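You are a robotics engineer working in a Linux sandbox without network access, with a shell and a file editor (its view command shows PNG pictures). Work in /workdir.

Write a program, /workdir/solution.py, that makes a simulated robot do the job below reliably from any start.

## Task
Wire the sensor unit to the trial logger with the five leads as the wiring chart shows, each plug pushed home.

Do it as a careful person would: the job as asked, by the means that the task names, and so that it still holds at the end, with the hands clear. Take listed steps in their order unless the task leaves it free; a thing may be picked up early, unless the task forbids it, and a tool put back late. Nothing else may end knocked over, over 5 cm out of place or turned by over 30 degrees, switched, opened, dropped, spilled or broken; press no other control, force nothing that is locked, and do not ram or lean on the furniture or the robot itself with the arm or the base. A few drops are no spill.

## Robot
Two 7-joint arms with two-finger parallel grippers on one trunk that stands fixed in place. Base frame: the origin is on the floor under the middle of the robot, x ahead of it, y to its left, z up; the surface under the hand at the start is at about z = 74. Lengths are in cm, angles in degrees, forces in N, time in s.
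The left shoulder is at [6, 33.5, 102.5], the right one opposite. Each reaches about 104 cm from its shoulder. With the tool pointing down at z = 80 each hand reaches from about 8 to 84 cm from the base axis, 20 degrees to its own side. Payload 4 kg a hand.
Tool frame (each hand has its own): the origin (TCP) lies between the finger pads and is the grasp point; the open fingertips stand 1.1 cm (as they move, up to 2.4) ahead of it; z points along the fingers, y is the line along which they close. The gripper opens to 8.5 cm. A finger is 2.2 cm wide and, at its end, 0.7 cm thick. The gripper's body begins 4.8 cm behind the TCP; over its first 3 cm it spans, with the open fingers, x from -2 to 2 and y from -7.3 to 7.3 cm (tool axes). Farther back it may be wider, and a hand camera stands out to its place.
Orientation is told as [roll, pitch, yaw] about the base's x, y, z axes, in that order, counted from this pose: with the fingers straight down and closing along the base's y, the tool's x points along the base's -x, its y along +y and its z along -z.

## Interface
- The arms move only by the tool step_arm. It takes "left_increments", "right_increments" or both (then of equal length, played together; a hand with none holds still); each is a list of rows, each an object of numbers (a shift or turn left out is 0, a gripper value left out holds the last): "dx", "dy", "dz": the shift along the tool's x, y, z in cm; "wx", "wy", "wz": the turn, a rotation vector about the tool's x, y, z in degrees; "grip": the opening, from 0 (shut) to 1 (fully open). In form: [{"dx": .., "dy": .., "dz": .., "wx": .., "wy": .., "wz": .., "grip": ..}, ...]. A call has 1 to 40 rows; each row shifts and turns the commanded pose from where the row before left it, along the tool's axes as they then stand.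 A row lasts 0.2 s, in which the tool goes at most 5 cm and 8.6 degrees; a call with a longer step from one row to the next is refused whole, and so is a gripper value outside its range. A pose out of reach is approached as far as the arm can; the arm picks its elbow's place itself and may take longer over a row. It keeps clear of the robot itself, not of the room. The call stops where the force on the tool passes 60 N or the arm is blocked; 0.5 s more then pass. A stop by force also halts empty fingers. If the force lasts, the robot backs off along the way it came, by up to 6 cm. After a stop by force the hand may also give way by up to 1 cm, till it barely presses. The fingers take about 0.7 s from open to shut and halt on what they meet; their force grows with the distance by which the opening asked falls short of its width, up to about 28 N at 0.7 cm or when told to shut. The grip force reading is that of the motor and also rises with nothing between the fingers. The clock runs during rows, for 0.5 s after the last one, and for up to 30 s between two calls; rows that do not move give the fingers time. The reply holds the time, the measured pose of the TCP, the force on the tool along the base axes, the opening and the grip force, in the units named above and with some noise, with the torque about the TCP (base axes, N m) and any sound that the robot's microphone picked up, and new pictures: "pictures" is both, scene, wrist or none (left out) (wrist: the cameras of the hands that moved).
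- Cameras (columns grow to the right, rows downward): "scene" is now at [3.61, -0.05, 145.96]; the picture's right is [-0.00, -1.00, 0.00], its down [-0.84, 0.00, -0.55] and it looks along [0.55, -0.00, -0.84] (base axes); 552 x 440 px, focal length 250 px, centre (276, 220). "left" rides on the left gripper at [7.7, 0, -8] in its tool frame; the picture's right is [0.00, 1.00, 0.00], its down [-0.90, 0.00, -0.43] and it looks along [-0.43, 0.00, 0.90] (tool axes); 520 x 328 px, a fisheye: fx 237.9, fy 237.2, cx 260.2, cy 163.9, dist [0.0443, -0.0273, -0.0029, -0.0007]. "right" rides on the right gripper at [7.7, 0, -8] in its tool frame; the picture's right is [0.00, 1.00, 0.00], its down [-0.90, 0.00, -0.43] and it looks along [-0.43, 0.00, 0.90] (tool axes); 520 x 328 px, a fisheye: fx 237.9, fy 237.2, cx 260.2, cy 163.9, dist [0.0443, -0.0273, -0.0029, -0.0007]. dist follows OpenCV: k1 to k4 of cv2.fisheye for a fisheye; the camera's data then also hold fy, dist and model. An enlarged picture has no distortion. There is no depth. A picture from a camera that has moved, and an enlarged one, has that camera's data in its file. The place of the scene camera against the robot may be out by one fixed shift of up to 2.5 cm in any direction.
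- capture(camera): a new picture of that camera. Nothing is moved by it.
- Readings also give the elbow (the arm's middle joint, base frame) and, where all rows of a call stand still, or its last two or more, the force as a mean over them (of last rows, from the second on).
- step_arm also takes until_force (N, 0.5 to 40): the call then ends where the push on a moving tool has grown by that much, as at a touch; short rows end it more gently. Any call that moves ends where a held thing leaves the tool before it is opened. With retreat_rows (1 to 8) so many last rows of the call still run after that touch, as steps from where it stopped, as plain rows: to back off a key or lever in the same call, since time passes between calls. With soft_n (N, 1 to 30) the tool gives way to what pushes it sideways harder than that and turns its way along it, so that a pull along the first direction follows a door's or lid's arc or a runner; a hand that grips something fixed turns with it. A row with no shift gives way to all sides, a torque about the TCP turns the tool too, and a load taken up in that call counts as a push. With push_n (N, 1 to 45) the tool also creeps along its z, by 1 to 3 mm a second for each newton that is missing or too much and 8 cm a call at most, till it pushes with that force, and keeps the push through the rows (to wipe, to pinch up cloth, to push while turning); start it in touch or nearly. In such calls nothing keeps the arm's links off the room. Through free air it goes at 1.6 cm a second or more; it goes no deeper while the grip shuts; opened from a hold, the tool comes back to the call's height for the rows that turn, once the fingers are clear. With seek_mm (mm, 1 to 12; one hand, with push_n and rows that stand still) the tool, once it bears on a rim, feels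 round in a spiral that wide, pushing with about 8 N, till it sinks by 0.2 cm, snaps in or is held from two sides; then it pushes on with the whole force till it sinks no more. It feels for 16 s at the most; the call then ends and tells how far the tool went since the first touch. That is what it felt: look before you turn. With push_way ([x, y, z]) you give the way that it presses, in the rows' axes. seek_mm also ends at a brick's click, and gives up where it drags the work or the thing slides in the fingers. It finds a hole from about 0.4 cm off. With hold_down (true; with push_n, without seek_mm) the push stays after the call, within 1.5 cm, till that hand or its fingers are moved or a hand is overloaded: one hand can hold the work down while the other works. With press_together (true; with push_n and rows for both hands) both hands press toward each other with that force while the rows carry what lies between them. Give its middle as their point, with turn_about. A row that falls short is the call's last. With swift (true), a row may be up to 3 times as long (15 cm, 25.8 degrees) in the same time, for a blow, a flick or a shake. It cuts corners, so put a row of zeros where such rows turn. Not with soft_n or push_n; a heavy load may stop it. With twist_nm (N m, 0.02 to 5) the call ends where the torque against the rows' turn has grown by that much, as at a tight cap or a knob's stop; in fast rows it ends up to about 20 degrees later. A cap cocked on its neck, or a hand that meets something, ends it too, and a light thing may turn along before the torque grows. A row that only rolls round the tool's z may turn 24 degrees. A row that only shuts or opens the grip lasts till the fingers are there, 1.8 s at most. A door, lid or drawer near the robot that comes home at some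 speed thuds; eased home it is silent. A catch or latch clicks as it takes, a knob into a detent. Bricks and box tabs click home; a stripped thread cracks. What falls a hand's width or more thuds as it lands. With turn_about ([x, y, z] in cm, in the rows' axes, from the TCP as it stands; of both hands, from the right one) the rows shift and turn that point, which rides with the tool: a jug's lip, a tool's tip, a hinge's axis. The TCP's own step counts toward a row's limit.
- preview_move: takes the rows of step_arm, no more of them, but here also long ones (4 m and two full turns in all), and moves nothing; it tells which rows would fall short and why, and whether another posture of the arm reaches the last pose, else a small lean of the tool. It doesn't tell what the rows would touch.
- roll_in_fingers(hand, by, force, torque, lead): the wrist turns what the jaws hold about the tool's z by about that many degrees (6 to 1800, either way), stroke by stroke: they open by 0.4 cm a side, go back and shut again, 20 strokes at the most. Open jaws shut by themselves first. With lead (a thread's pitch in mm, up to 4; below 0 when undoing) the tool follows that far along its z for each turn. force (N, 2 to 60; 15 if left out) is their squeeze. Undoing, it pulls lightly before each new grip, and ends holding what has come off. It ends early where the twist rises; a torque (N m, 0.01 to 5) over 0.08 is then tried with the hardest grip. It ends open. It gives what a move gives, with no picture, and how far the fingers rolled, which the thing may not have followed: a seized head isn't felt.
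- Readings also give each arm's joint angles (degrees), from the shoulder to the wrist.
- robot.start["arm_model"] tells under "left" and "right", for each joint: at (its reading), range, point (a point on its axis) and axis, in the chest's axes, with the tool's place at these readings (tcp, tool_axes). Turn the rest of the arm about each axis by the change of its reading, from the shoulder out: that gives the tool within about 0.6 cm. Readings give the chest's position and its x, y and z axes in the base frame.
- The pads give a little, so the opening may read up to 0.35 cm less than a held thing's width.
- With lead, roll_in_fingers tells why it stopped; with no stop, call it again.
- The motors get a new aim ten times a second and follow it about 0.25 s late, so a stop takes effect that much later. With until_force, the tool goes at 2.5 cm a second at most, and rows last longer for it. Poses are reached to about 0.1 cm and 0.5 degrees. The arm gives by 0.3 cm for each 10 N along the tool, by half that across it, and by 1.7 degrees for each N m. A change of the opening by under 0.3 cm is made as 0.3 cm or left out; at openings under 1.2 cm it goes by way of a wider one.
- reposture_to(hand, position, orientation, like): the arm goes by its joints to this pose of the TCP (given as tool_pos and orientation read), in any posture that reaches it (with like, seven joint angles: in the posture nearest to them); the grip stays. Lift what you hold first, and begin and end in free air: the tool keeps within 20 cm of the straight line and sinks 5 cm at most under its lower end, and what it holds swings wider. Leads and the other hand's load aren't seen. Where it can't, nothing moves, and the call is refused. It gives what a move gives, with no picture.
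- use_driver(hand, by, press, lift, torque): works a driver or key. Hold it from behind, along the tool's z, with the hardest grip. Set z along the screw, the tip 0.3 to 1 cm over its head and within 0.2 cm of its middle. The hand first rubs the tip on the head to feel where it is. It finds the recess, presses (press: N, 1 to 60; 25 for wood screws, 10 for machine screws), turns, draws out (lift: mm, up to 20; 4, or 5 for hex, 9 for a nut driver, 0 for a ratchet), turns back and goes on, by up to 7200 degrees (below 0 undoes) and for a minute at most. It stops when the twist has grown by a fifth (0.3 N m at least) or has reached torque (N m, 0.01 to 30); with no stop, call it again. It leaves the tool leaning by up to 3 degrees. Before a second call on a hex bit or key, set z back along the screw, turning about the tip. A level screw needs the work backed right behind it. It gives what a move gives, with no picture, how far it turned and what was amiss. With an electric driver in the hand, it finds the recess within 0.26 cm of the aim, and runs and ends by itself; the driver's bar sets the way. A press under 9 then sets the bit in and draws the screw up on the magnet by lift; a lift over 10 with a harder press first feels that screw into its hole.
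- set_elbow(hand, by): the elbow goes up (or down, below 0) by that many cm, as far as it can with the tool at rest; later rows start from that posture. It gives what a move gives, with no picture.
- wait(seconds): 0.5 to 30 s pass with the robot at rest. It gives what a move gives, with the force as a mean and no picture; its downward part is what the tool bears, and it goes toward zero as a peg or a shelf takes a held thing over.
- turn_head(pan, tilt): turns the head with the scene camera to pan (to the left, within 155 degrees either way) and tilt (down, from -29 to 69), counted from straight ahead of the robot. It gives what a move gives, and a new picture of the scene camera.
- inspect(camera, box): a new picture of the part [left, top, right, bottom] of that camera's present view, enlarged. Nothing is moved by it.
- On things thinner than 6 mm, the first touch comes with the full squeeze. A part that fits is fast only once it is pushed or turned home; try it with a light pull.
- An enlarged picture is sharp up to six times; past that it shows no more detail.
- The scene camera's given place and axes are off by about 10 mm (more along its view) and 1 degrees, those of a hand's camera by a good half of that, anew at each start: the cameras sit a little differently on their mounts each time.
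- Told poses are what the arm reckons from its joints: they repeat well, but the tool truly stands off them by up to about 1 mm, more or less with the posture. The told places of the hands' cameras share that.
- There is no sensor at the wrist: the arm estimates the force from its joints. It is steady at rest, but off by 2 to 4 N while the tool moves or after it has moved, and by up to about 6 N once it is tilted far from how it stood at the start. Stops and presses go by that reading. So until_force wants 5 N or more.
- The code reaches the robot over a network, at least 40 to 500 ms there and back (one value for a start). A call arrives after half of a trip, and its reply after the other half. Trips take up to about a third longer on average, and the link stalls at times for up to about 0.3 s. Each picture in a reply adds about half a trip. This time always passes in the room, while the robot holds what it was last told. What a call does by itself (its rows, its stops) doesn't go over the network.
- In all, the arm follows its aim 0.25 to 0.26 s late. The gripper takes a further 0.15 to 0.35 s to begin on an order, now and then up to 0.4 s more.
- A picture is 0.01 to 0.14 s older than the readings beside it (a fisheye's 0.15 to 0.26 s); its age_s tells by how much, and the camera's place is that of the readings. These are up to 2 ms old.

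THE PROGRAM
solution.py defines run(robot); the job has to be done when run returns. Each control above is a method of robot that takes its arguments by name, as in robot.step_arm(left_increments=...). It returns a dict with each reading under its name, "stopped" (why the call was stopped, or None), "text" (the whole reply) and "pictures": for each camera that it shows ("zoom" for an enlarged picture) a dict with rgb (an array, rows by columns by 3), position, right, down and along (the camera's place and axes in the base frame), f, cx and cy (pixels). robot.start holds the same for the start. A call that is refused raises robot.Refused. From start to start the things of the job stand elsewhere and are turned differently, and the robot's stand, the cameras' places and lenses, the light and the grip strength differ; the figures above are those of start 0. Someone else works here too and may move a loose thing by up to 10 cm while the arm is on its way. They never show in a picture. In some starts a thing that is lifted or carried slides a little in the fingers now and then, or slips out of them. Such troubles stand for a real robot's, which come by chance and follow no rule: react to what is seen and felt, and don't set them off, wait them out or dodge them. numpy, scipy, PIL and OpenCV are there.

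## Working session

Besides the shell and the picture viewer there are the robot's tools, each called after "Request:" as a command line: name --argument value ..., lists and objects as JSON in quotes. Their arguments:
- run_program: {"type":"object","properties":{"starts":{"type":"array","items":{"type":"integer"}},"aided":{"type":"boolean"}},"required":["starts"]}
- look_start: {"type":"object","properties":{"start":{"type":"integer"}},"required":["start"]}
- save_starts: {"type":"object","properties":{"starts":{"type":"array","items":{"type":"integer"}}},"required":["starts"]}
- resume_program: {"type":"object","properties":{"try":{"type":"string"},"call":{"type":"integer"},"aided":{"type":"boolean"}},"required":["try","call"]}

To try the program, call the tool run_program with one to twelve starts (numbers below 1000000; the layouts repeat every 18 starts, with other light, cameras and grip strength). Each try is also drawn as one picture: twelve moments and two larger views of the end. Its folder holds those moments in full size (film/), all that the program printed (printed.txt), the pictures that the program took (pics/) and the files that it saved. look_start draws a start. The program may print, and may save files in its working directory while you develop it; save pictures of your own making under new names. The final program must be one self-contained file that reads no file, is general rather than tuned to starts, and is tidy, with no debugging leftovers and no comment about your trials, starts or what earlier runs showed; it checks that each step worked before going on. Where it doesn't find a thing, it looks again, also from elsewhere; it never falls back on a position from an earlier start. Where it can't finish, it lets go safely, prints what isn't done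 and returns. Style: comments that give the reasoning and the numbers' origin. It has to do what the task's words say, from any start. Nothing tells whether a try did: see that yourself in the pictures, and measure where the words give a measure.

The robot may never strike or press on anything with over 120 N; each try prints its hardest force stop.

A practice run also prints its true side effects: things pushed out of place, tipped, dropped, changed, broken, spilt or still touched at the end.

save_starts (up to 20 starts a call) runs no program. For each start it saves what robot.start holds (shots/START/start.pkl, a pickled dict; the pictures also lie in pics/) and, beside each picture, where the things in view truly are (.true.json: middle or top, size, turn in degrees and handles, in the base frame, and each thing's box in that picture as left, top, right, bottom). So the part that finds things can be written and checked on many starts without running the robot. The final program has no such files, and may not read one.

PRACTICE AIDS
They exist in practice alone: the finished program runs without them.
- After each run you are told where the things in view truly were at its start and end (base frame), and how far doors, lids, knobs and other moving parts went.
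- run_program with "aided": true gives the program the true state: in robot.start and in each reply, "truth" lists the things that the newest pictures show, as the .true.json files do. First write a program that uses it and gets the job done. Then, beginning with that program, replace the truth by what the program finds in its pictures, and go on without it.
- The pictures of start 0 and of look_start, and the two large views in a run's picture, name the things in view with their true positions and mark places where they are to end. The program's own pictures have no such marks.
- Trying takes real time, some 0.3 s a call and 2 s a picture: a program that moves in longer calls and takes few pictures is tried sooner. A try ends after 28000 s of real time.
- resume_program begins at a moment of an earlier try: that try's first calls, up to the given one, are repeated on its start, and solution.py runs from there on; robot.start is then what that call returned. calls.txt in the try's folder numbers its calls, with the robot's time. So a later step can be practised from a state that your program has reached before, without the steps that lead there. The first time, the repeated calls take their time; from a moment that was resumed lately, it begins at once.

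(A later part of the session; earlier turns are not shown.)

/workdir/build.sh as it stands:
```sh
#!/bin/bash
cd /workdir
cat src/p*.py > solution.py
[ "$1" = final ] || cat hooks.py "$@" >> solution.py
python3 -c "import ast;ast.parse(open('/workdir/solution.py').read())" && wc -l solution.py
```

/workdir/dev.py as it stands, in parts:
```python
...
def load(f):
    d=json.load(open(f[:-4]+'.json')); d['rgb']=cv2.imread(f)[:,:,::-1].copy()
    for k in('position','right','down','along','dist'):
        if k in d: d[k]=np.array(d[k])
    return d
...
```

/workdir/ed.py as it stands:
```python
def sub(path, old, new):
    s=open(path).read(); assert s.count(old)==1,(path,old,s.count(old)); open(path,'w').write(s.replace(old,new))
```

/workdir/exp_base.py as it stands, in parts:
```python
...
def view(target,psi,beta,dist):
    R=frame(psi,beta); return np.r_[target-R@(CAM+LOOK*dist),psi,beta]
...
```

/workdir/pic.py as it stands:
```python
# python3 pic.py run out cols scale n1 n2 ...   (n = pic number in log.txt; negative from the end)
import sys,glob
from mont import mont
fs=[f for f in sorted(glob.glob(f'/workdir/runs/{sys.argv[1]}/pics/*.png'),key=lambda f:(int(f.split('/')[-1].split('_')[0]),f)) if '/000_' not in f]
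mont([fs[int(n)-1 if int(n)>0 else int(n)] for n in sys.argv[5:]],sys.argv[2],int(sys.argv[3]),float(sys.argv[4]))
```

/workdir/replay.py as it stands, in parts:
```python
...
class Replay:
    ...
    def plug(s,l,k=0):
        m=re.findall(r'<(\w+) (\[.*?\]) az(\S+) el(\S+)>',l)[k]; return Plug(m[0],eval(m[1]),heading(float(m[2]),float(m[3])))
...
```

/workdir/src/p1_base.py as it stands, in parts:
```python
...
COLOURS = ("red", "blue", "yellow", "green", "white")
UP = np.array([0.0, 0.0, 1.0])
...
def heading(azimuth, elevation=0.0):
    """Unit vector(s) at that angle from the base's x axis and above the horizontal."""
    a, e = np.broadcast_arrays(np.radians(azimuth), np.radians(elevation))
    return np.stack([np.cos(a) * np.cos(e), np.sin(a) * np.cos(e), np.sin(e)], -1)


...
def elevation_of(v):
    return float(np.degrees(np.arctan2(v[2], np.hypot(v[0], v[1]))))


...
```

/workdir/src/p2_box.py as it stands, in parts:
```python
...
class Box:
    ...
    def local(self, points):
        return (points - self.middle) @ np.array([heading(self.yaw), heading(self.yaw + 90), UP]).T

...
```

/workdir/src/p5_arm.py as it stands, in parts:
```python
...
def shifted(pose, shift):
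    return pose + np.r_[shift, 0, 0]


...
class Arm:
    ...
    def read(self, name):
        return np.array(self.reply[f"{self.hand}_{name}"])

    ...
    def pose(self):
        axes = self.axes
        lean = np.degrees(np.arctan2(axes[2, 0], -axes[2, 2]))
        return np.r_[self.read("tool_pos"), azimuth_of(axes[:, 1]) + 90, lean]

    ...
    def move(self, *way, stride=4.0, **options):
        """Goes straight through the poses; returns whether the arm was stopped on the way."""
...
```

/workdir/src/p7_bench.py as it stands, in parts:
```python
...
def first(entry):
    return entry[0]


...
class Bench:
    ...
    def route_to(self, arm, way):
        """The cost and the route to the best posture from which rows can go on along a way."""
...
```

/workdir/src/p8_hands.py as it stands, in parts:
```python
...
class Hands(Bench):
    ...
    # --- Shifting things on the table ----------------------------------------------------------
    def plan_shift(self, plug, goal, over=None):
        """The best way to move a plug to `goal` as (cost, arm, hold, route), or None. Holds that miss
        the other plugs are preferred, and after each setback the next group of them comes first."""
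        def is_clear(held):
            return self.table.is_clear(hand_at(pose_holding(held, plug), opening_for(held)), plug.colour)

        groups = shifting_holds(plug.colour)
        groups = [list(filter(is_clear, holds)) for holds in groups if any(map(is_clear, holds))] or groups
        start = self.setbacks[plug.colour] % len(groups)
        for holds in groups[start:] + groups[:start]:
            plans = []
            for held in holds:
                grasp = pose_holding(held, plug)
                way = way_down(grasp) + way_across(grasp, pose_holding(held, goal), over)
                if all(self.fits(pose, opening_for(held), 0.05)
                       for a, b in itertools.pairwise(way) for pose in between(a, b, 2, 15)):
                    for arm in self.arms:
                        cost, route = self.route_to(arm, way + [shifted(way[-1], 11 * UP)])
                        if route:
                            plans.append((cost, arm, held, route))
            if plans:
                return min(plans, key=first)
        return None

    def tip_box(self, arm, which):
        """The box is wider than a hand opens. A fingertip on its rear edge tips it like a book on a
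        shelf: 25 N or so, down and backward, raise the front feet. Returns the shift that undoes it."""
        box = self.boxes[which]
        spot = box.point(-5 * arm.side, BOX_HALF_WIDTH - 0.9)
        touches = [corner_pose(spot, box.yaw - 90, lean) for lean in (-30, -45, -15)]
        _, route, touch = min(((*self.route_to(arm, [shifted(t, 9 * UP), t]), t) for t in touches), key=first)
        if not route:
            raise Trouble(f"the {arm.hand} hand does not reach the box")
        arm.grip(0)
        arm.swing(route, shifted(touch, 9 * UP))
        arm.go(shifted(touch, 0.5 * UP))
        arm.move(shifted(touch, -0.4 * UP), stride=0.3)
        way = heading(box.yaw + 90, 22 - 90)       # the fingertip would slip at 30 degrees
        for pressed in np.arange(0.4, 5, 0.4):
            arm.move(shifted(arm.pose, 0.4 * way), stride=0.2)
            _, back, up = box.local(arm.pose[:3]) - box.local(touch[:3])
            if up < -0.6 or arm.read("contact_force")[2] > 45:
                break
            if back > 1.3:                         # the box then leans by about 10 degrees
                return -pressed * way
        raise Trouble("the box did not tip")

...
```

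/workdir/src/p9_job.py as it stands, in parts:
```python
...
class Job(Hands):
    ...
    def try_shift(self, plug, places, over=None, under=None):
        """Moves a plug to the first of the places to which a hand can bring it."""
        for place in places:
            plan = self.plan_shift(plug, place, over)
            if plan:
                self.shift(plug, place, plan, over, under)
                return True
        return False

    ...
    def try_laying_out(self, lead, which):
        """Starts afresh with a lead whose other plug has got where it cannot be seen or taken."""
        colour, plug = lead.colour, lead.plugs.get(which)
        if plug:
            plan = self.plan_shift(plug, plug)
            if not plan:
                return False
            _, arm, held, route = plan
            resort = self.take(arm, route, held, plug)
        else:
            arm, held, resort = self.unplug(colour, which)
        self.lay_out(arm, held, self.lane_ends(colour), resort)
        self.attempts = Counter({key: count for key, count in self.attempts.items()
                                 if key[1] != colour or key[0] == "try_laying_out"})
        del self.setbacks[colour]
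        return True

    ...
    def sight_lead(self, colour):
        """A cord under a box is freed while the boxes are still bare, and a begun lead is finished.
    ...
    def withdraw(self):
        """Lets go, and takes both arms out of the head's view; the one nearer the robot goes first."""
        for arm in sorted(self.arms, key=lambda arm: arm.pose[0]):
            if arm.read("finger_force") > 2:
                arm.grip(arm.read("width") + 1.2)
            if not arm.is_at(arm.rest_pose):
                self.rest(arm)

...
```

View /workdir/v/a.png

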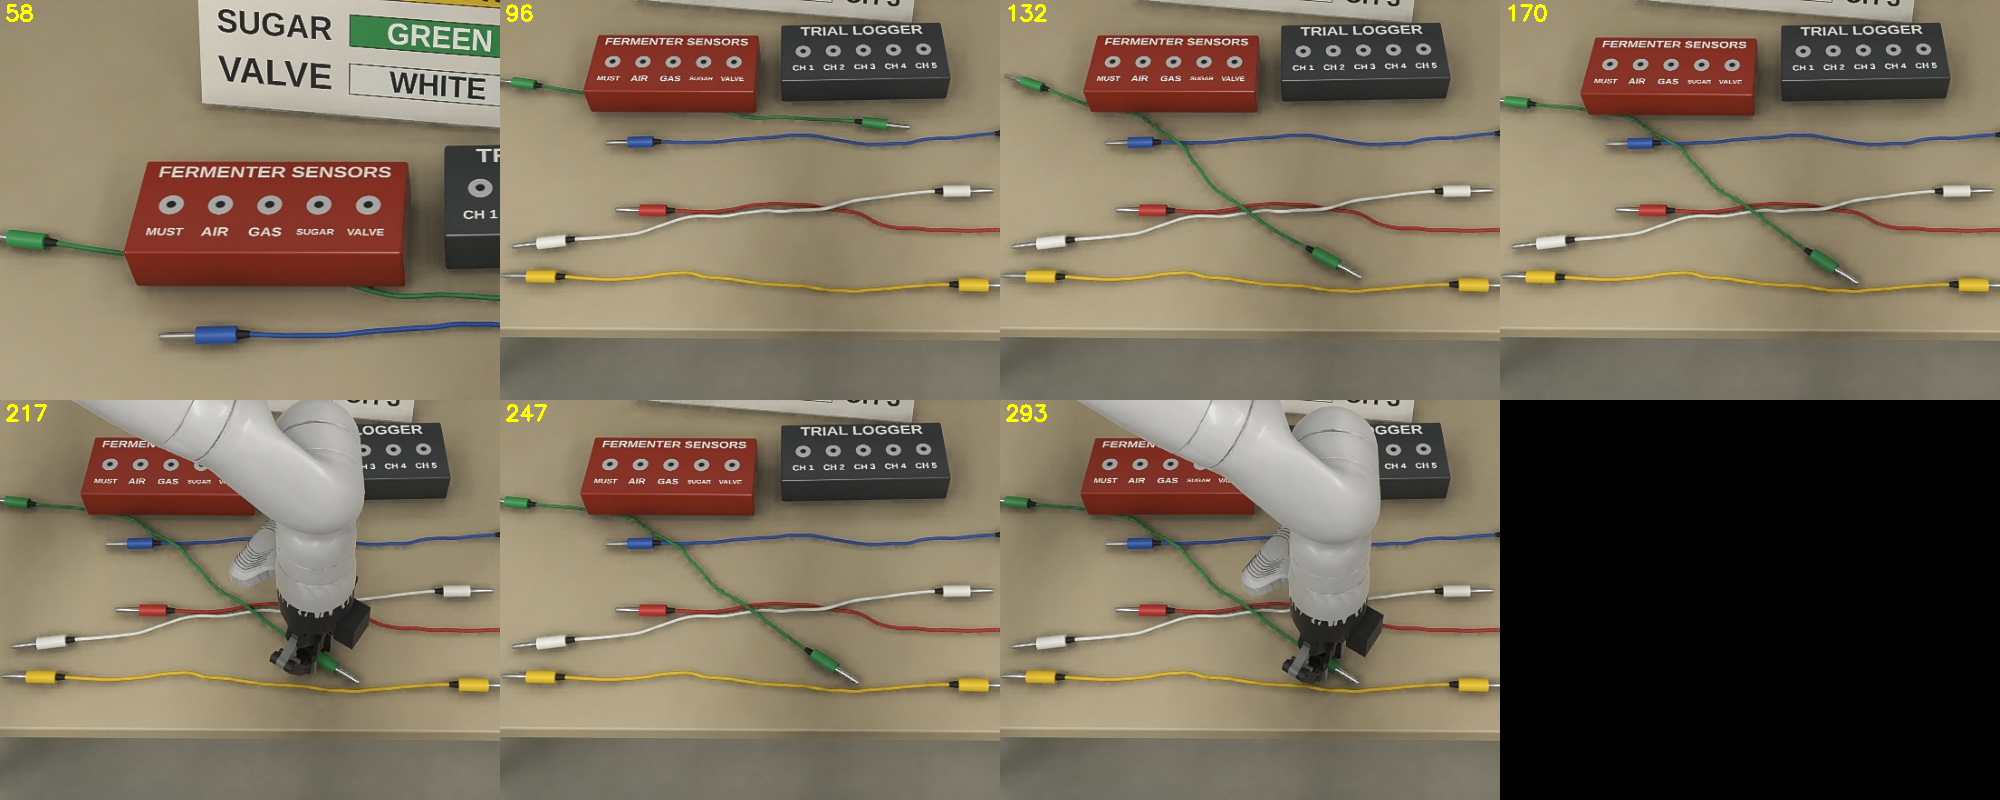

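Request:
run_program --starts '[385530,441582]'

```text
start 385530: the program ran to its end; ended at 274 s after 145 calls; force stops 0; side effects: none; picture: runs/053_start385530/film.png
truly, at the start (base frame, cm): red lead middle [44.9, -5.0, 74.3]; red plug middle [45.5, 19.7, 74.7], turned 0.0 degrees; red plug middle [43.1, -29.7, 74.7], turned 178.0 degrees; blue lead middle [56.0, -2.2, 74.3]; blue plug middle [55.2, 22.7, 74.7], turned -179.0 degrees; blue plug middle [56.9, -27.0, 74.7], turned 2.0 degrees; yellow lead middle [36.8, 6.1, 74.3]; yellow plug middle [37.2, 30.9, 74.7], turned 179.0 degrees; yellow plug middle [36.5, -18.8, 74.7], turned 0.0 degrees; green lead middle [61.6, 15.5, 74.3]; green plug middle [65.0, 40.2, 74.7], turned 169.0 degrees; green plug middle [58.1, -9.1, 74.7], turned -6.0 degrees; white lead middle [45.3, 6.3, 74.3]; white plug middle [41.3, 30.8, 74.7], turned -173.0 degrees; white plug middle [48.3, -18.4, 74.7], turned 1.0 degrees; trial logger middle [67.2, -6.8, 76.4], turned -89.0 degrees
truly, at the end (base frame, cm): red lead middle [44.9, -5.0, 74.3]; red plug middle [45.5, 19.7, 74.7], turned 0.0 degrees; red plug middle [43.1, -29.7, 74.7], turned 178.0 degrees; blue lead middle [56.0, -2.2, 74.3]; blue plug middle [55.2, 22.7, 74.7], turned -179.0 degrees; blue plug middle [56.9, -27.0, 74.7], turned 2.0 degrees; yellow lead middle [57.6, 4.4, 79.4]; yellow plug middle [65.1, 18.2, 79.4], turned -8.0 degrees; yellow plug middle [39.6, -9.9, 74.7], turned 132.0 degrees; green lead middle [55.9, 15.6, 74.4]; green plug middle [56.0, 40.0, 74.7], turned -174.0 degrees; green plug middle [51.4, -8.7, 74.7], turned -7.0 degrees; white lead middle [45.3, 6.3, 74.4]; white plug middle [41.3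, 30.8, 74.7], turned -173.0 degrees; white plug middle [48.3, -18.4, 74.7], turned 1.0 degrees

start 441582: the program ran to its end; ended at 239 s after 114 calls; force stops 0; side effects: none; picture: runs/053_start441582/film.png
truly, at the start (base frame, cm): red lead middle [44.9, -5.0, 74.3]; red plug middle [45.5, 19.7, 74.7], turned 0.0 degrees; red plug middle [43.1, -29.7, 74.7], turned 178.0 degrees; blue lead middle [56.0, -2.2, 74.3]; blue plug middle [55.2, 22.7, 74.7], turned -179.0 degrees; blue plug middle [56.9, -27.0, 74.7], turned 2.0 degrees; yellow lead middle [36.8, 6.1, 74.3]; yellow plug middle [37.2, 30.9, 74.7], turned 179.0 degrees; yellow plug middle [36.5, -18.8, 74.7], turned 0.0 degrees; green lead middle [61.6, 15.5, 74.3]; green plug middle [65.0, 40.2, 74.7], turned 169.0 degrees; green plug middle [58.1, -9.1, 74.7], turned -6.0 degrees; white lead middle [45.3, 6.3, 74.3]; white plug middle [41.3, 30.8, 74.7], turned -173.0 degrees; white plug middle [48.3, -18.4, 74.7], turned 1.0 degrees; sensor unit middle [65.1, 18.2, 76.5], turned -90.0 degrees
truly, at the end (base frame, cm): red lead middle [44.9, -5.0, 74.3]; red plug middle [45.5, 19.7, 74.7], turned 0.0 degrees; red plug middle [43.1, -29.7, 74.7], turned 178.0 degrees; blue lead middle [56.0, -2.2, 74.3]; blue plug middle [55.2, 22.7, 74.7], turned -179.0 degrees; blue plug middle [56.9, -27.0, 74.7], turned 2.0 degrees; yellow lead middle [57.9, 4.5, 79.3]; yellow plug middle [65.1, 18.2, 79.4], turned -9.0 degrees; yellow plug middle [39.8, -9.6, 74.7], turned 131.0 degrees; green lead middle [58.3, 16.2, 74.3]; green plug middle [56.2, 41.0, 74.7], turned 23.0 degrees; green plug middle [58.2, -8.6, 74.7], turned -3.0 degrees; white lead middle [45.3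, 6.2, 74.4]; white plug middle [41.4, 30.8, 74.7], turned -172.0 degrees; white plug middle [48.5, -18.4, 74.7], turned 1.0 degrees
```

```bash
cd /workdir && for r in 053_start385530 053_start441582; do grep -n -E "follow_box|solve_sightings" runs/$r/log.txt | sed -n '5,16p' | cut -c1-170; awk '/>> tip_box/{p=1} p{print} /tip_box/&&!/>>/{p=0}' runs/$r/log.txt | cut -c1-150; done; python3 pic.py 052_start385530 v/a.png 3 1.0 43 51 58 2>/dev/null; sed -n '/def fits/,/def route_to/p' src/p7_bench.py
```

```text
31:  = solve_sightings [[0.61,0.32,0.44,0.15,-0.1,-0.28] [<box [65.1, 18.11, 78.9] -90.1>] 0.10]
34:  = solve_sightings [[0.55,0.4,0.43,-0.05,-0.23,-0.2] [<box [65.08, 18.12, 78.89] -90.0>] 0.18]
41:  = solve_sightings [[0.11,0.08,0.51,0.02,-0.05,-0.0] [<box [67.73, -6.62, 78.83] -88.6>] 0.02]
44:  = solve_sightings [[0.62,0.21,0.48,0.2,-0.27,-0.06] [<box [67.21, -6.95, 78.81] -88.7>] 0.05]
47:  = solve_sightings [[0.58,0.18,0.51,0.29,-0.37,-0.08] [<box [67.22, -6.94, 78.8] -88.7>] 0.06]
50:  = solve_sightings [[0.58,0.23,0.48,0.15,-0.36,-0.07] [<box [67.21, -6.94, 78.83] -88.7>] 0.07]
56:  = solve_sightings [[0.38,-0.86,-0.7,-0.61,0.72,0.05] [<box [65.09, 18.11, 78.9] -90.1> <box [67.2, -6.93, 78.82] -88.6>] 0.04]
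62:  = follow_box [<box [65.11, 18.1, 78.89] -90.1> 0.95]
63:  = follow_box [<box [67.2, -6.93, 78.83] -88.6> 0.96]
120:  = follow_box [<box [65.1, 18.12, 78.89] -89.9> 0.95]
121:  = follow_box [<box [67.19, -6.93, 78.83] -88.6> 0.96]
171:  = follow_box [<box [65.07, 18.11, 78.89] -90.0> 0.96]
>> tip_box [right 0]
   #56 step t123.7 r [41.99,-54.01,102.03] o27.9,65.1 F[-4.8,0.2,0.5] w0.0/21.3 q[-44,27,-49,93,-136,-86,50] 
   #57 repo t129.9 r [70.59,5.83,91.27] o-27.1,6.0 F[1.4,-0.9,2.3] w0.0/20.9 q[29,58,-29,49,-129,-65,-55] 
   #58 repo t131.3 r [68.94,13.16,90.52] o-30.2,-0.2 F[-2.7,-2.1,1.3] w0.0/21.0 q[36,60,-26,45,-130,-62,-64] 
   #59 step t132.6 r [68.92,13.1,81.88] o-30.0,0.3 F[0.0,0.2,0.3] w0.0/20.9 q[36,65,-24,51,-126,-54,-70] 
   #60 step t133.8 r [69.0,13.13,81.41] o-30.0,-0.5 F[-1.2,-1.9,4.6] w0.0/18.8 q[36,66,-24,51,-126,-53,-71] 
   #61 step t134.8 r [69.1,13.19,81.42] o-30.2,-0.3 F[-5.0,-3.5,8.9] w0.0/18.9 q[36,66,-23,50,-126,-54,-71] 
   #62 step t135.8 r [69.18,13.25,81.43] o-30.0,-0.1 F[-6.0,-4.4,13.2] w0.0/19.0 q[36,66,-24,49,-126,-54,-70] 
   #63 step t136.8 r [69.23,13.24,81.43] o-30.2,-0.4 F[-10.1,-5.9,18.2] w0.0/19.3 q[36,66,-24,50,-126,-54,-71] 
   #64 step t137.8 r [69.3,13.25,81.44] o-29.9,-0.1 F[-13.0,-8.2,23.8] w0.0/19.3 q[36,67,-24,49,-126,-55,-70] 
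   #65 step t138.8 r [69.44,13.26,81.42] o-29.9,-0.2 F[-15.2,-9.8,28.0] w0.0/18.3 q[36,67,-24,48,-126,-55,-70] 
   #66 step t139.8 r [69.74,13.26,81.4] o-30.3,-0.3 F[-12.9,-9.2,29.1] w0.0/18.7 q[36,67,-24,48,-126,-54,-70] 
   #67 step t140.8 r [70.25,13.27,81.32] o-30.8,-0.6 F[-8.6,-6.9,32.6] w0.0/19.5 q[36,67,-24,48,-126,-54,-70] 
   #68 step t141.8 r [70.76,13.36,81.2] o-31.4,-0.2 F[-4.7,-3.0,30.4] w0.0/19.5 q[36,68,-23,47,-125,-53,-70] 
  = tip_box [-1.2,0.0,2.97]
>> tip_box [left 0]
   #90 step t187.5 l [41.99,54.02,101.95] o28.1,-65.0 F[-0.9,-0.7,-2.1] w0.0/23.2 q[-44,27,-49,94,-136,-86,50] 
   #91 repo t192.7 l [69.66,23.1,90.44] o-15.0,-0.1 F[0.6,-0.2,-1.2] w0.0/24.0 q[-12,50,-47,72,-134,-60,-39] 
   #92 step t193.9 l [69.64,23.12,82.0] o-15.0,-0.1 F[1.7,-1.6,-0.6] w0.0/23.3 q[-11,56,-43,78,-129,-50,-44] 
   #93 step t195.3 l [69.67,23.12,81.42] o-15.1,-0.1 F[-0.8,-1.3,5.2] w0.0/19.7 q[-11,56,-42,78,-128,-50,-44] 
   #94 step t196.3 l [69.72,23.13,81.42] o-15.1,0.0 F[-4.2,-0.6,11.5] w0.0/19.5 q[-11,56,-42,78,-128,-49,-44] 
   #95 step t197.3 l [69.75,23.08,81.42] o-15.2,-0.2 F[-7.1,-0.2,17.6] w0.0/19.1 q[-11,56,-42,78,-128,-50,-44] 
   #96 step t198.3 l [69.95,23.05,81.41] o-15.3,-0.2 F[-8.4,-0.2,21.3] w0.0/18.8 q[-11,57,-42,77,-128,-50,-44] 
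   #97 step t199.3 l [70.13,23.02,81.39] o-15.3,-0.2 F[-10.3,1.4,26.8] w0.0/19.4 q[-11,57,-42,77,-128,-50,-44] 
   #98 step t200.3 l [70.42,23.01,81.4] o-15.6,-0.1 F[-10.3,2.0,31.7] w0.0/19.2 q[-11,57,-42,76,-128,-50,-44] 
   #99 step t201.3 l [70.79,23.02,81.33] o-16.1,-0.1 F[-6.6,1.1,33.5] w0.0/19.0 q[-11,57,-42,76,-128,-49,-44] 
   #100 step t202.3 l [71.27,22.99,81.23] o-16.6,-0.2 F[-1.5,0.8,33.9] w0.0/19.5 q[-10,57,-42,76,-127,-49,-44] 
  = tip_box [-1.05,0.0,2.6]
31:  = solve_sightings [[-0.13,0.38,0.2,-0.07,-0.44,0.25] [<box [65.11, 18.21, 78.87] -89.9>] 0.06]
34:  = solve_sightings [[-0.14,0.4,0.18,-0.12,-0.46,0.23] [<box [65.1, 18.21, 78.88] -89.9>] 0.05]
41:  = solve_sightings [[0.02,0.09,-0.39,0.2,0.19,-0.01] [<box [67.38, -6.89, 78.76] -88.7>] 0.09]
44:  = solve_sightings [[-0.0,0.22,-0.39,0.19,0.25,0.02] [<box [67.3, -6.78, 78.75] -88.7>] 0.06]
47:  = solve_sightings [[0.04,0.14,-0.57,0.49,0.28,0.2] [<box [67.25, -6.77, 78.91] -88.5>] 0.08]
50:  = solve_sightings [[0.05,0.1,-0.56,0.58,0.31,0.17] [<box [67.26, -6.77, 78.9] -88.6>] 0.07]
56:  = solve_sightings [[-0.16,-0.69,-0.91,-0.62,-0.87,-0.09] [<box [65.12, 18.23, 78.91] -89.9> <box [67.25, -6.79, 78.87] -88.5>] 0.05]
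62:  = follow_box [<box [65.15, 18.24, 78.88] -89.9> 0.93]
63:  = follow_box [<box [67.23, -6.78, 78.9] -88.6> 0.93]
120:  = follow_box [<box [65.07, 18.24, 78.88] -89.6> 0.93]
121:  = follow_box [<box [67.23, -6.79, 78.9] -88.6> 0.93]
151:  = follow_box [<box [65.0, 18.22, 78.88] -89.6> 0.85]
>> tip_box [right 0]
   #56 step t135.0 r [41.97,-53.99,101.97] o28.1,65.0 F[0.8,1.1,-3.2] w0.0/34.1 q[-43,27,-49,93,-136,-87,50] 
   #57 repo t141.2 r [70.73,5.92,91.25] o-26.8,6.3 F[0.2,2.0,0.9] w0.0/32.9 q[29,58,-29,49,-129,-65,-54] 
   #58 repo t142.7 r [68.99,13.25,90.42] o-30.1,0.0 F[1.5,1.8,-0.5] w0.0/33.7 q[35,61,-28,45,-128,-63,-64] 
   #59 step t144.2 r [68.96,13.13,81.94] o-29.8,0.1 F[1.6,0.2,-0.9] w0.0/34.5 q[36,65,-24,50,-126,-54,-70] 
   #60 step t145.5 r [69.0,13.25,81.45] o-30.0,0.1 F[-2.3,-0.3,2.9] w0.0/31.9 q[36,66,-24,50,-126,-54,-71] 
   #61 step t146.7 r [69.03,13.26,81.45] o-29.9,0.1 F[-5.9,-2.2,8.0] w0.0/31.6 q[36,66,-24,50,-126,-54,-70] 
   #62 step t147.9 r [69.05,13.24,81.45] o-30.0,-0.2 F[-9.7,-4.4,13.0] w0.0/31.9 q[36,66,-24,50,-126,-53,-71] 
   #63 step t149.1 r [69.35,13.39,81.44] o-30.3,0.0 F[-6.3,-1.8,13.1] w0.0/33.8 q[36,66,-24,49,-126,-54,-70] 
   #64 step t150.2 r [69.53,13.45,81.41] o-30.5,-0.1 F[-9.1,-2.3,18.6] w0.0/31.6 q[36,66,-24,49,-126,-54,-70] 
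   #65 step t151.4 r [69.71,13.55,81.43] o-30.7,-0.2 F[-9.7,-3.2,23.3] w0.0/32.1 q[36,67,-24,48,-126,-54,-70] 
   #66 step t152.5 r [69.82,13.61,81.4] o-31.0,0.2 F[-10.7,-2.8,27.0] w0.0/31.9 q[36,67,-24,48,-125,-54,-70] 
   #67 step t153.7 r [70.19,13.6,81.35] o-31.4,0.0 F[-7.8,-2.2,28.1] w0.0/31.6 q[36,67,-23,48,-125,-54,-70] 
   #68 step t154.8 r [70.76,13.57,81.21] o-31.8,-0.4 F[-3.2,-0.3,28.4] w0.0/32.0 q[36,68,-23,47,-125,-53,-70] 
  = tip_box [-1.2,-0.0,2.97]
    def fits(self, pose, opening, margin=0.25):
        return self.gap(hand_at(pose, opening)).min() > margin

    def route(self, arm, start, goal, tether=None):
        """The cost of the best way between two postures, and the postures that lead along it. It
        goes straight or by one of many random detours, well over the table, clear of the boxes, the
        cords over them, the wall, the trunk and the other hand, and within a cord's length of `tether`."""
        middles = (start + goal) / 2 + np.random.default_rng(0).normal(size=(400, 7)) * np.linspace(0, 50, 400)[:, None]
        middles = middles[np.r_[True, np.isfinite(arm.linkage.strain(middles[1:]))]]
        paths = np.hstack([np.linspace(start, middles, 7, axis=1), np.linspace(middles, goal, 7, axis=1)[:, 1:]])
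        tcp, tool, _, _ = arm.linkage.forward(paths.reshape(-1, 7))
        points = (tcp[:, None] + hand_shape(3.0, False) @ tool.transpose(0, 2, 1)).reshape(len(paths), 13, -1, 3)
        tcp = tcp.reshape(len(paths), 13, 3)
        other = self.other(arm)
        # A duct on the wall stands out to about 30 cm behind the sockets, which are 55 cm off or more.
        duct = (self.middle[0] if self.boxes else 55) + 30
        measures = [(points[..., 2].min(2), self.height + 12, 2), (self.gap(points).min(2), 3, 1),
                    (duct - points[..., 0].max(2), 6, 1),
                    (np.hypot(points[..., 0], points[..., 1]).min(2), 25, 2), (arm.side * tcp[..., 1], -25, 3),
                    (distance_to_segment(points, other.pose[:3], other.pose[:3] - 35 * other.axes[:, 2]).min(2), 14, 1)]
        measures += [(np.linalg.norm(tcp - place, axis=2), 12, 1) for place in arm.stops]
        if self.plugged:                           # the cords arch up to 20 cm over the sockets
            ends = self.boxes[0].socket(0), self.boxes[1].socket(4)
            beside = distance_to_segment(points[..., :2], ends[0][:2], ends[1][:2]) - 6
            measures.append((np.maximum(beside, points[..., 2] - ends[0][2] - 20).min(2), 0, 1.5))
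        if tether is not None:
            measures.append((-np.linalg.norm(tcp - tether, axis=2), 3 - CORD_LENGTH, 1))
        # Where an end of the way itself falls short of a bound, the way may do so by a little more.
        good = np.all([values.min(1) > min(bound, values[0, [0, -1]].min() - leeway)
                       for values, bound, leeway in measures], 0)
        cost = (travel_cost(start, middles) + travel_cost(middles, goal) + 3 * (np.arange(len(paths)) > 0)
                + 0.15 * np.linalg.norm(np.diff(tcp, axis=1), axis=2).sum(1))
        best = np.where(good, cost, np.inf).argmin()
        return (cost[best], [middles[best], goal] if best else [goal]) if good.any() else (np.inf, None)

    def route_to(self, arm, way):
```

```bash
cd /workdir && python3 - <<'EOF'
import glob,json,numpy as np
s=''
for f in sorted(glob.glob('runs/052_start441582/pics/*.json')):
    if 'true' in f: continue
    j=json.load(open(f)); p=np.array(j['position']); n=f.split('/')[-1][:-5]
    s+= (n.split('_')[0]+'H ' if p[2]>125 else '\n'*(not n.endswith('zoom'))+n+str(p.round(0).astype(int).tolist()).replace(' ','')+' ')
print(s)
EOF
```

```text
000_left[40,27,111] 
000_right[42,-22,108] 000H 015H 016H 017H 
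023_left[63,15,103] 
027_left[64,18,98] 
031_left[55,24,98] 
035_left[51,17,90] 
042_right[64,-5,98] 
046_right[58,-12,98] 
050_right[54,-6,90] 
054_right[69,-11,104] 057H 058H 059H 060H 061H 062H 063H 
068_left[66,47,92] 101H 102H 103H 
108_right[57,-17,92] 137H 138H 139H 
144_left[37,24,95] 151_zoom[37,27,92] 
157_left[46,18,98] 160_zoom[52,18,88] 170_zoom[49,18,87] 174H 175H 176H 
181_left[46,-4,92] 192H 193H 194H 
201_left[45,0,95] 208_zoom[42,-2,92] 
213_left[49,-11,99] 217_zoom[55,-11,88] 226_zoom[51,-11,86] 232H 233H 234H 
238_left[42,24,95] 246_zoom[42,27,92] 
251_left[46,10,98] 254_zoom[52,10,88] 264_zoom[49,10,87] 268H 269H 270H 
277_left[49,-9,95] 284_zoom[48,-12,92] 
290_left[49,-7,99] 293_zoom[54,-7,88] 303_zoom[51,-7,87] 309H 310H 311H 
315_right[43,-23,95] 323_zoom[43,-25,92] 
328_right[48,-3,99] 331_zoom[54,-3,88] 337_zoom[54,-3,86] 347_zoom[50,-3,84] 350H 351H 352H 
359_right[49,14,95] 366_zoom[47,16,92] 
371_right[48,20,98] 374_zoom[53,22,88] 385_zoom[50,21,88] 392_zoom[51,21,89] 397H 398H 399H 
404_left[55,47,92] 414H 415H 416H 
421_right[50,-15,92] 431H 432H 433H 
437_left[50,34,95] 445_zoom[50,37,92] 
450_left[46,14,98] 453_zoom[52,14,88] 462_zoom[49,14,87] 466H 467H 468H 
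474_left[51,-2,95] 481_zoom[49,-4,92] 
486_left[48,-15,97] 489_zoom[54,-15,86] 500_zoom[51,-15,86] 510_zoom[52,-15,87] 515H 516H 517H 
522_left[53,29,92] 532H 533H 534H 
538_right[56,-19,95] 545_zoom[57,-22,92] 
551_right[48,1,98] 554_zoom[54,1,88] 563_zoom[51,1,87] 567H 568H 569H 
573_left[50,14,95] 581_zoom[50,17,92] 
586_left[46,22,98] 589_zoom[52,22,88] 598_zoom[49,22,87] 601H 602H 603H 604H 605H 
610_right[46,-7,93] 613_zoom[51,-7,87] 616H 617H 618H 619H 620H 
```

```bash
cd /workdir && python3 - <<'EOF'
import cv2,numpy as np
ims=[]
for n in (331,337,347,385,392,500,510,613):
    i=cv2.imread(f'runs/052_start441582/pics/{n:03d}_zoom.png')
    i=cv2.resize(i,(420,420)); cv2.putText(i,str(n),(5,20),0,0.7,(0,255,255),2); ims.append(i)
cv2.imwrite('v/a.png',np.vstack([np.hstack(ims[:4]),np.hstack(ims[4:])]))
EOF
```

```text
(no output)
```

View /workdir/v/a.png

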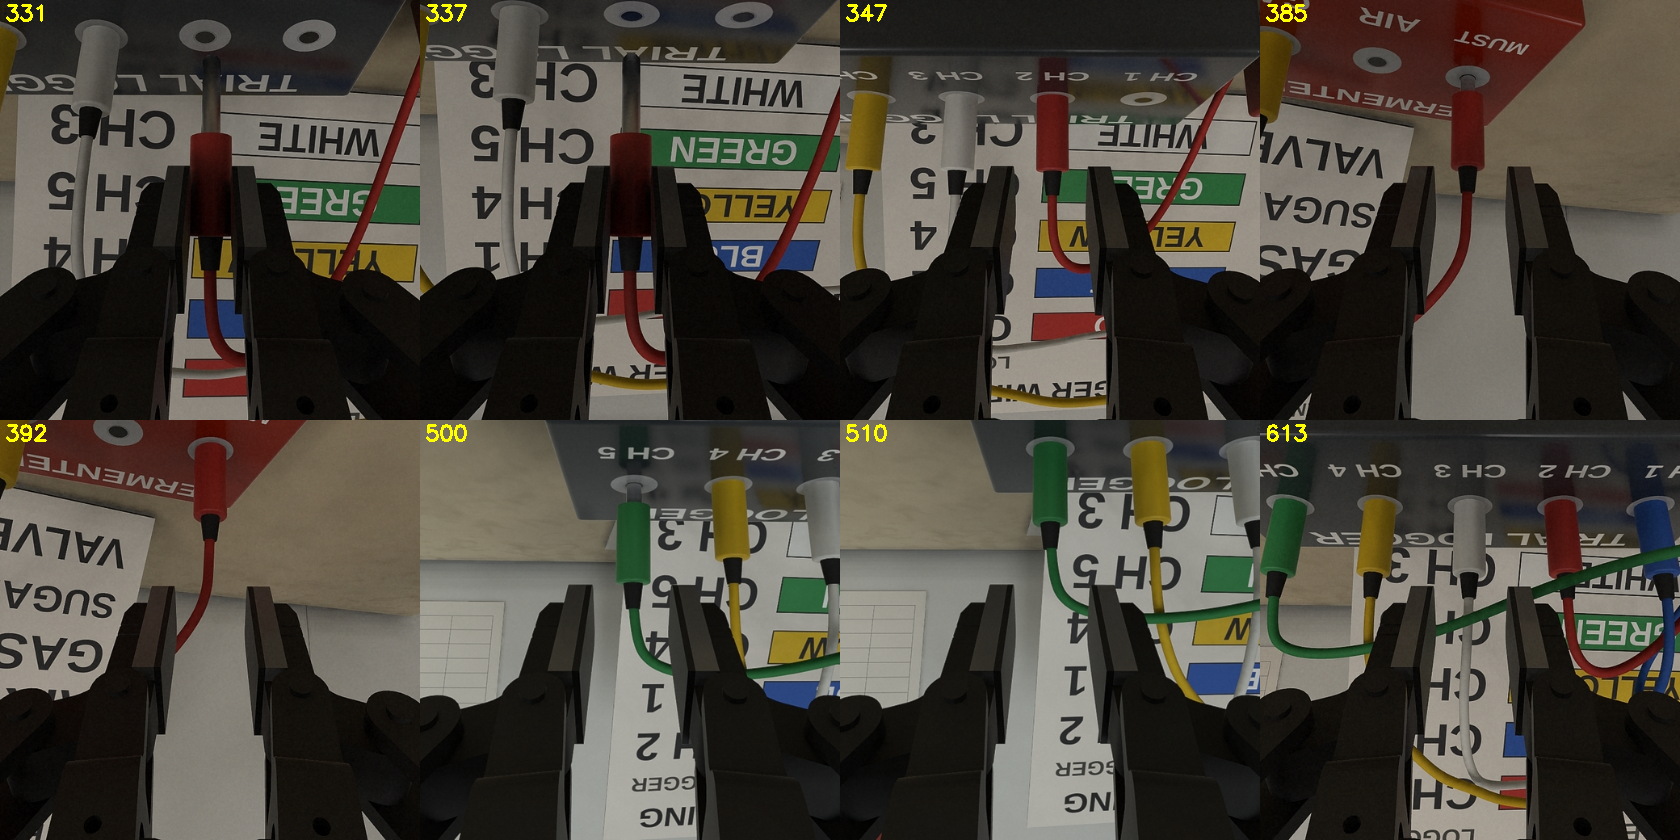

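```bash
cd /workdir && grep -h -B0 -E ">> shift \[.* [01]\]$" runs/0[2345]*/log.txt | sed -E 's/>> shift \[<(\w+) \[([^]]*)\][^>]*> <\w+ \[([^]]*)\][^>]*> \[[0-9.]+ (\w+).* ([01])\]$/\4 from \2 to \3 under \5/' | sort | awk '{print}' | cut -c1-90
python3 - <<'EOF'
from ed import sub
sub('src/p8_hands.py', '''    def plan_shift(self, plug, goal, over=None):''', '''    def plan_shift(self, plug, goal, arms, over=None):''')
sub('src/p8_hands.py', '''                    for arm in self.arms:
                        cost, route = self.route_to(arm, way + [shifted(way[-1], 11 * UP)])''', '''                    for arm in arms:
                        cost, route = self.route_to(arm, way + [shifted(way[-1], 11 * UP)])''')
sub('src/p8_hands.py', '''        arm.move(shifted(touch, -0.4 * UP), stride=0.3)
        way = heading(box.yaw + 90, 22 - 90)       # the fingertip would slip at 30 degrees
        for pressed in np.arange(0.4, 5, 0.4):
            arm.move(shifted(arm.pose, 0.4 * way), stride=0.2)
            _, back, up = box.local(arm.pose[:3]) - box.local(touch[:3])
            if up < -0.6 or arm.read("contact_force")[2] > 45:
                break
            if back > 1.3:                         # the box then leans by about 10 degrees
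                return -pressed * way
''', '''        idle, pressed = arm.read("contact_force"), np.zeros(3)
        arm.move(shifted(touch, -0.4 * UP), stride=0.3)
        for _ in range(14):
            # The fingertip would slip at 30 degrees. A stretched arm is stiffer lengthwise than
            # downward, so its force leans more than its way does; it then goes straight down.
            too_flat = elevation_of(arm.read("contact_force") - idle) < 90 - 25
            step = 0.4 * (-UP if too_flat else heading(box.yaw + 90, 22 - 90))
            arm.move(shifted(arm.pose, step), stride=0.2)
            pressed += step
            _, back, up = box.local(arm.pose[:3]) - box.local(touch[:3])
            if up < -0.6 or arm.read("contact_force")[2] > 45:
                break
            if back > 1.3:                         # the box then leans by about 10 degrees
                return -pressed
''')
sub('src/p9_job.py', '''        """Moves a plug to the first of the places to which a hand can bring it."""
        for place in places:
            plan = self.plan_shift(plug, place, over)
''', '''        """Moves a plug to the first of the places to which a hand can bring it. If the other hand
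        has a box to tip, the plug is for the hand on its side of that box, so the arms do not cross."""
        arms = [arm for arm in self.arms if under is None or arm.side * (plug.middle - self.boxes[under].middle)[1] > 0]
        for place in places:
            plan = self.plan_shift(plug, place, arms, over)
''')
sub('src/p9_job.py', '''self.plan_shift(plug, plug)''', '''self.plan_shift(plug, plug, self.arms)''')
sub('src/p9_job.py', '''        """Lets go, and takes both arms out of the head's view; the one nearer the robot goes first."""
        for arm in sorted(self.arms, key=lambda arm: arm.pose[0]):
''', '''        """Lets go, and takes both arms out of the head's view. The one nearer the robot goes first,
        and gets a second turn in case the other was in its way."""
        for arm in 2 * sorted(self.arms, key=lambda arm: arm.pose[0]):
''')
EOF
grep -n "plan_shift" src/*.py; cat > x_first.py <<'EOF'

_step = Job.step
def _step2(self):
    self.n_steps = getattr(self, "n_steps", 0) + 1
    if all(self.sight_lead(c).under is None for c in COLOURS) or self.n_steps > 7: return False
    return _step(self)
Job.step = _step2
Job.report = lambda self: None
EOF
./build.sh x_first.py; awk 'length > 120 {print FILENAME": "FNR}' src/*.py; python3 -c "
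print([(s,s%18) for s in (500010,501018,502026,503034,504006,505014,500012,501020,502028,500001,501009,502017)])"
```

```text
--
--
--
--
--
--
--
--
--
--
--
--
--
--
--
--
--
--
--
--
--
--
--
--
--
--
--
--
--
--
--
--
--
--
--
--
--
--
--
--
--
--
--
left from 36.44, 30.58, 74.7 to 35.03, 37.31, 74.7 under 0
left from 50.3, 9.73, 74.72 to 47.42, 9.4, 74.72 under 1
left from 50.33, 8.27, 74.8 to 47.45, 7.94, 74.8 under 1
left from 52.4, -4.22, 74.7 to 45.53, 25.18, 74.7 under 1
left from 52.65, -4.47, 74.7 to 45.53, 26.68, 74.7 under 1
left from 53.87, 8.69, 74.7 to 50.44, 7.86, 74.7 under 1
left from 53.92, 9.1, 74.72 to 50.42, 9.4, 74.72 under 1
left from 53.95, 8.63, 74.7 to 49.08, 9.4, 74.7 under 1
left from 53.95, 8.81, 74.7 to 49.07, 9.26, 74.7 under 1
left from 54.08, 8.39, 74.8 to 50.45, 7.94, 74.8 under 1
left from 54.1, 8.47, 74.7 to 49.1, 8.92, 74.7 under 1
left from 64.62, 39.24, 74.74 to 56.07, 39.97, 74.74 under 0
left from 64.73, 39.24, 74.7 to 55.98, 38.67, 74.7 under 0
left from 64.75, 39.41, 74.7 to 56.08, 40.06, 74.7 under 0
left from 64.78, 39.2, 74.76 to 55.98, 38.62, 74.76 under 0
left from 64.81, 39.32, 74.78 to 56.13, 40.05, 74.78 under 0
left from 64.95, 39.29, 74.72 to 56.08, 38.77, 74.72 under 0
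left from 65.1, 39.27, 74.73 to 55.9, 38.79, 74.73 under 0
right from 36.66, 3.85, 74.7 to 33.56, 29.68, 74.7 under 1
right from 36.78, 5.81, 74.7 to 35.03, 29.81, 74.7 under 0
right from 41.28, 6.91, 74.7 to 33.53, 31.18, 74.7 under 0
right from 52.58, -4.47, 74.7 to 54.53, -16.82, 74.7 under 0
right from 52.78, -4.72, 74.7 to 54.53, -16.82, 74.7 under 0
right from 52.83, -4.79, 74.7 to 54.53, -16.82, 74.7 under 0
right from 52.9, -4.79, 74.7 to 54.53, -16.82, 74.7 under 0
right from 52.9, -4.79, 74.7 to 54.53, -16.82, 74.7 under 0
right from 57.19, -7.36, 74.7 to 56.06, -27.32, 74.7 under 0
right from 58.13, -8.56, 74.72 to 51.58, -7.73, 74.72 under 0
right from 58.15, -8.13, 74.73 to 51.4, -7.71, 74.73 under 0
right from 58.23, -8.25, 74.76 to 51.48, -7.88, 74.76 under 0
right from 58.23, -8.28, 74.7 to 51.48, -7.83, 74.7 under 0
right from 61.61, -25.11, 74.7 to 53.68, -25.69, 74.7 under 1
right from 61.67, -25.3, 74.7 to 53.62, -25.92, 74.7 under 1
right from 61.68, -25.25, 74.71 to 53.75, -25.88, 74.71 under 1
right from 61.7, -25.22, 74.7 to 55.27, -27.27, 74.7 under 1
right from 61.79, -25.24, 74.71 to 53.61, -25.87, 74.71 under 1
right from 63.63, -38.18, 74.8 to 48.95, -38.56, 74.8 under 1
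right from 63.77, -38.31, 74.7 to 47.6, -37.58, 74.7 under 1
right from 63.8, -38.1, 74.72 to 47.42, -37.1, 74.72 under 1
right from 63.95, -38.12, 74.7 to 47.58, -37.1, 74.7 under 1
right from 63.95, -38.14, 74.7 to 33.94, -38.64, 74.7 under 1
right from 63.95, -38.21, 74.7 to 47.57, -37.24, 74.7 under 1
right from 64.2, -37.96, 74.7 to 47.44, -38.64, 74.7 under 1
right from 66.19, -19.13, 74.71 to 64.05, -21.94, 74.71 under 0
src/p8_hands.py:266:    def plan_shift(self, plug, goal, arms, over=None):
src/p9_job.py:71:            plan = self.plan_shift(plug, place, arms, over)
src/p9_job.py:146:            plan = self.plan_shift(plug, plug, self.arms)
2070 solution.py
[(500010, 6), (501018, 6), (502026, 6), (503034, 6), (504006, 6), (505014, 6), (500012, 8), (501020, 8), (502028, 8), (500001, 15), (501009, 15), (502017, 15)]
```

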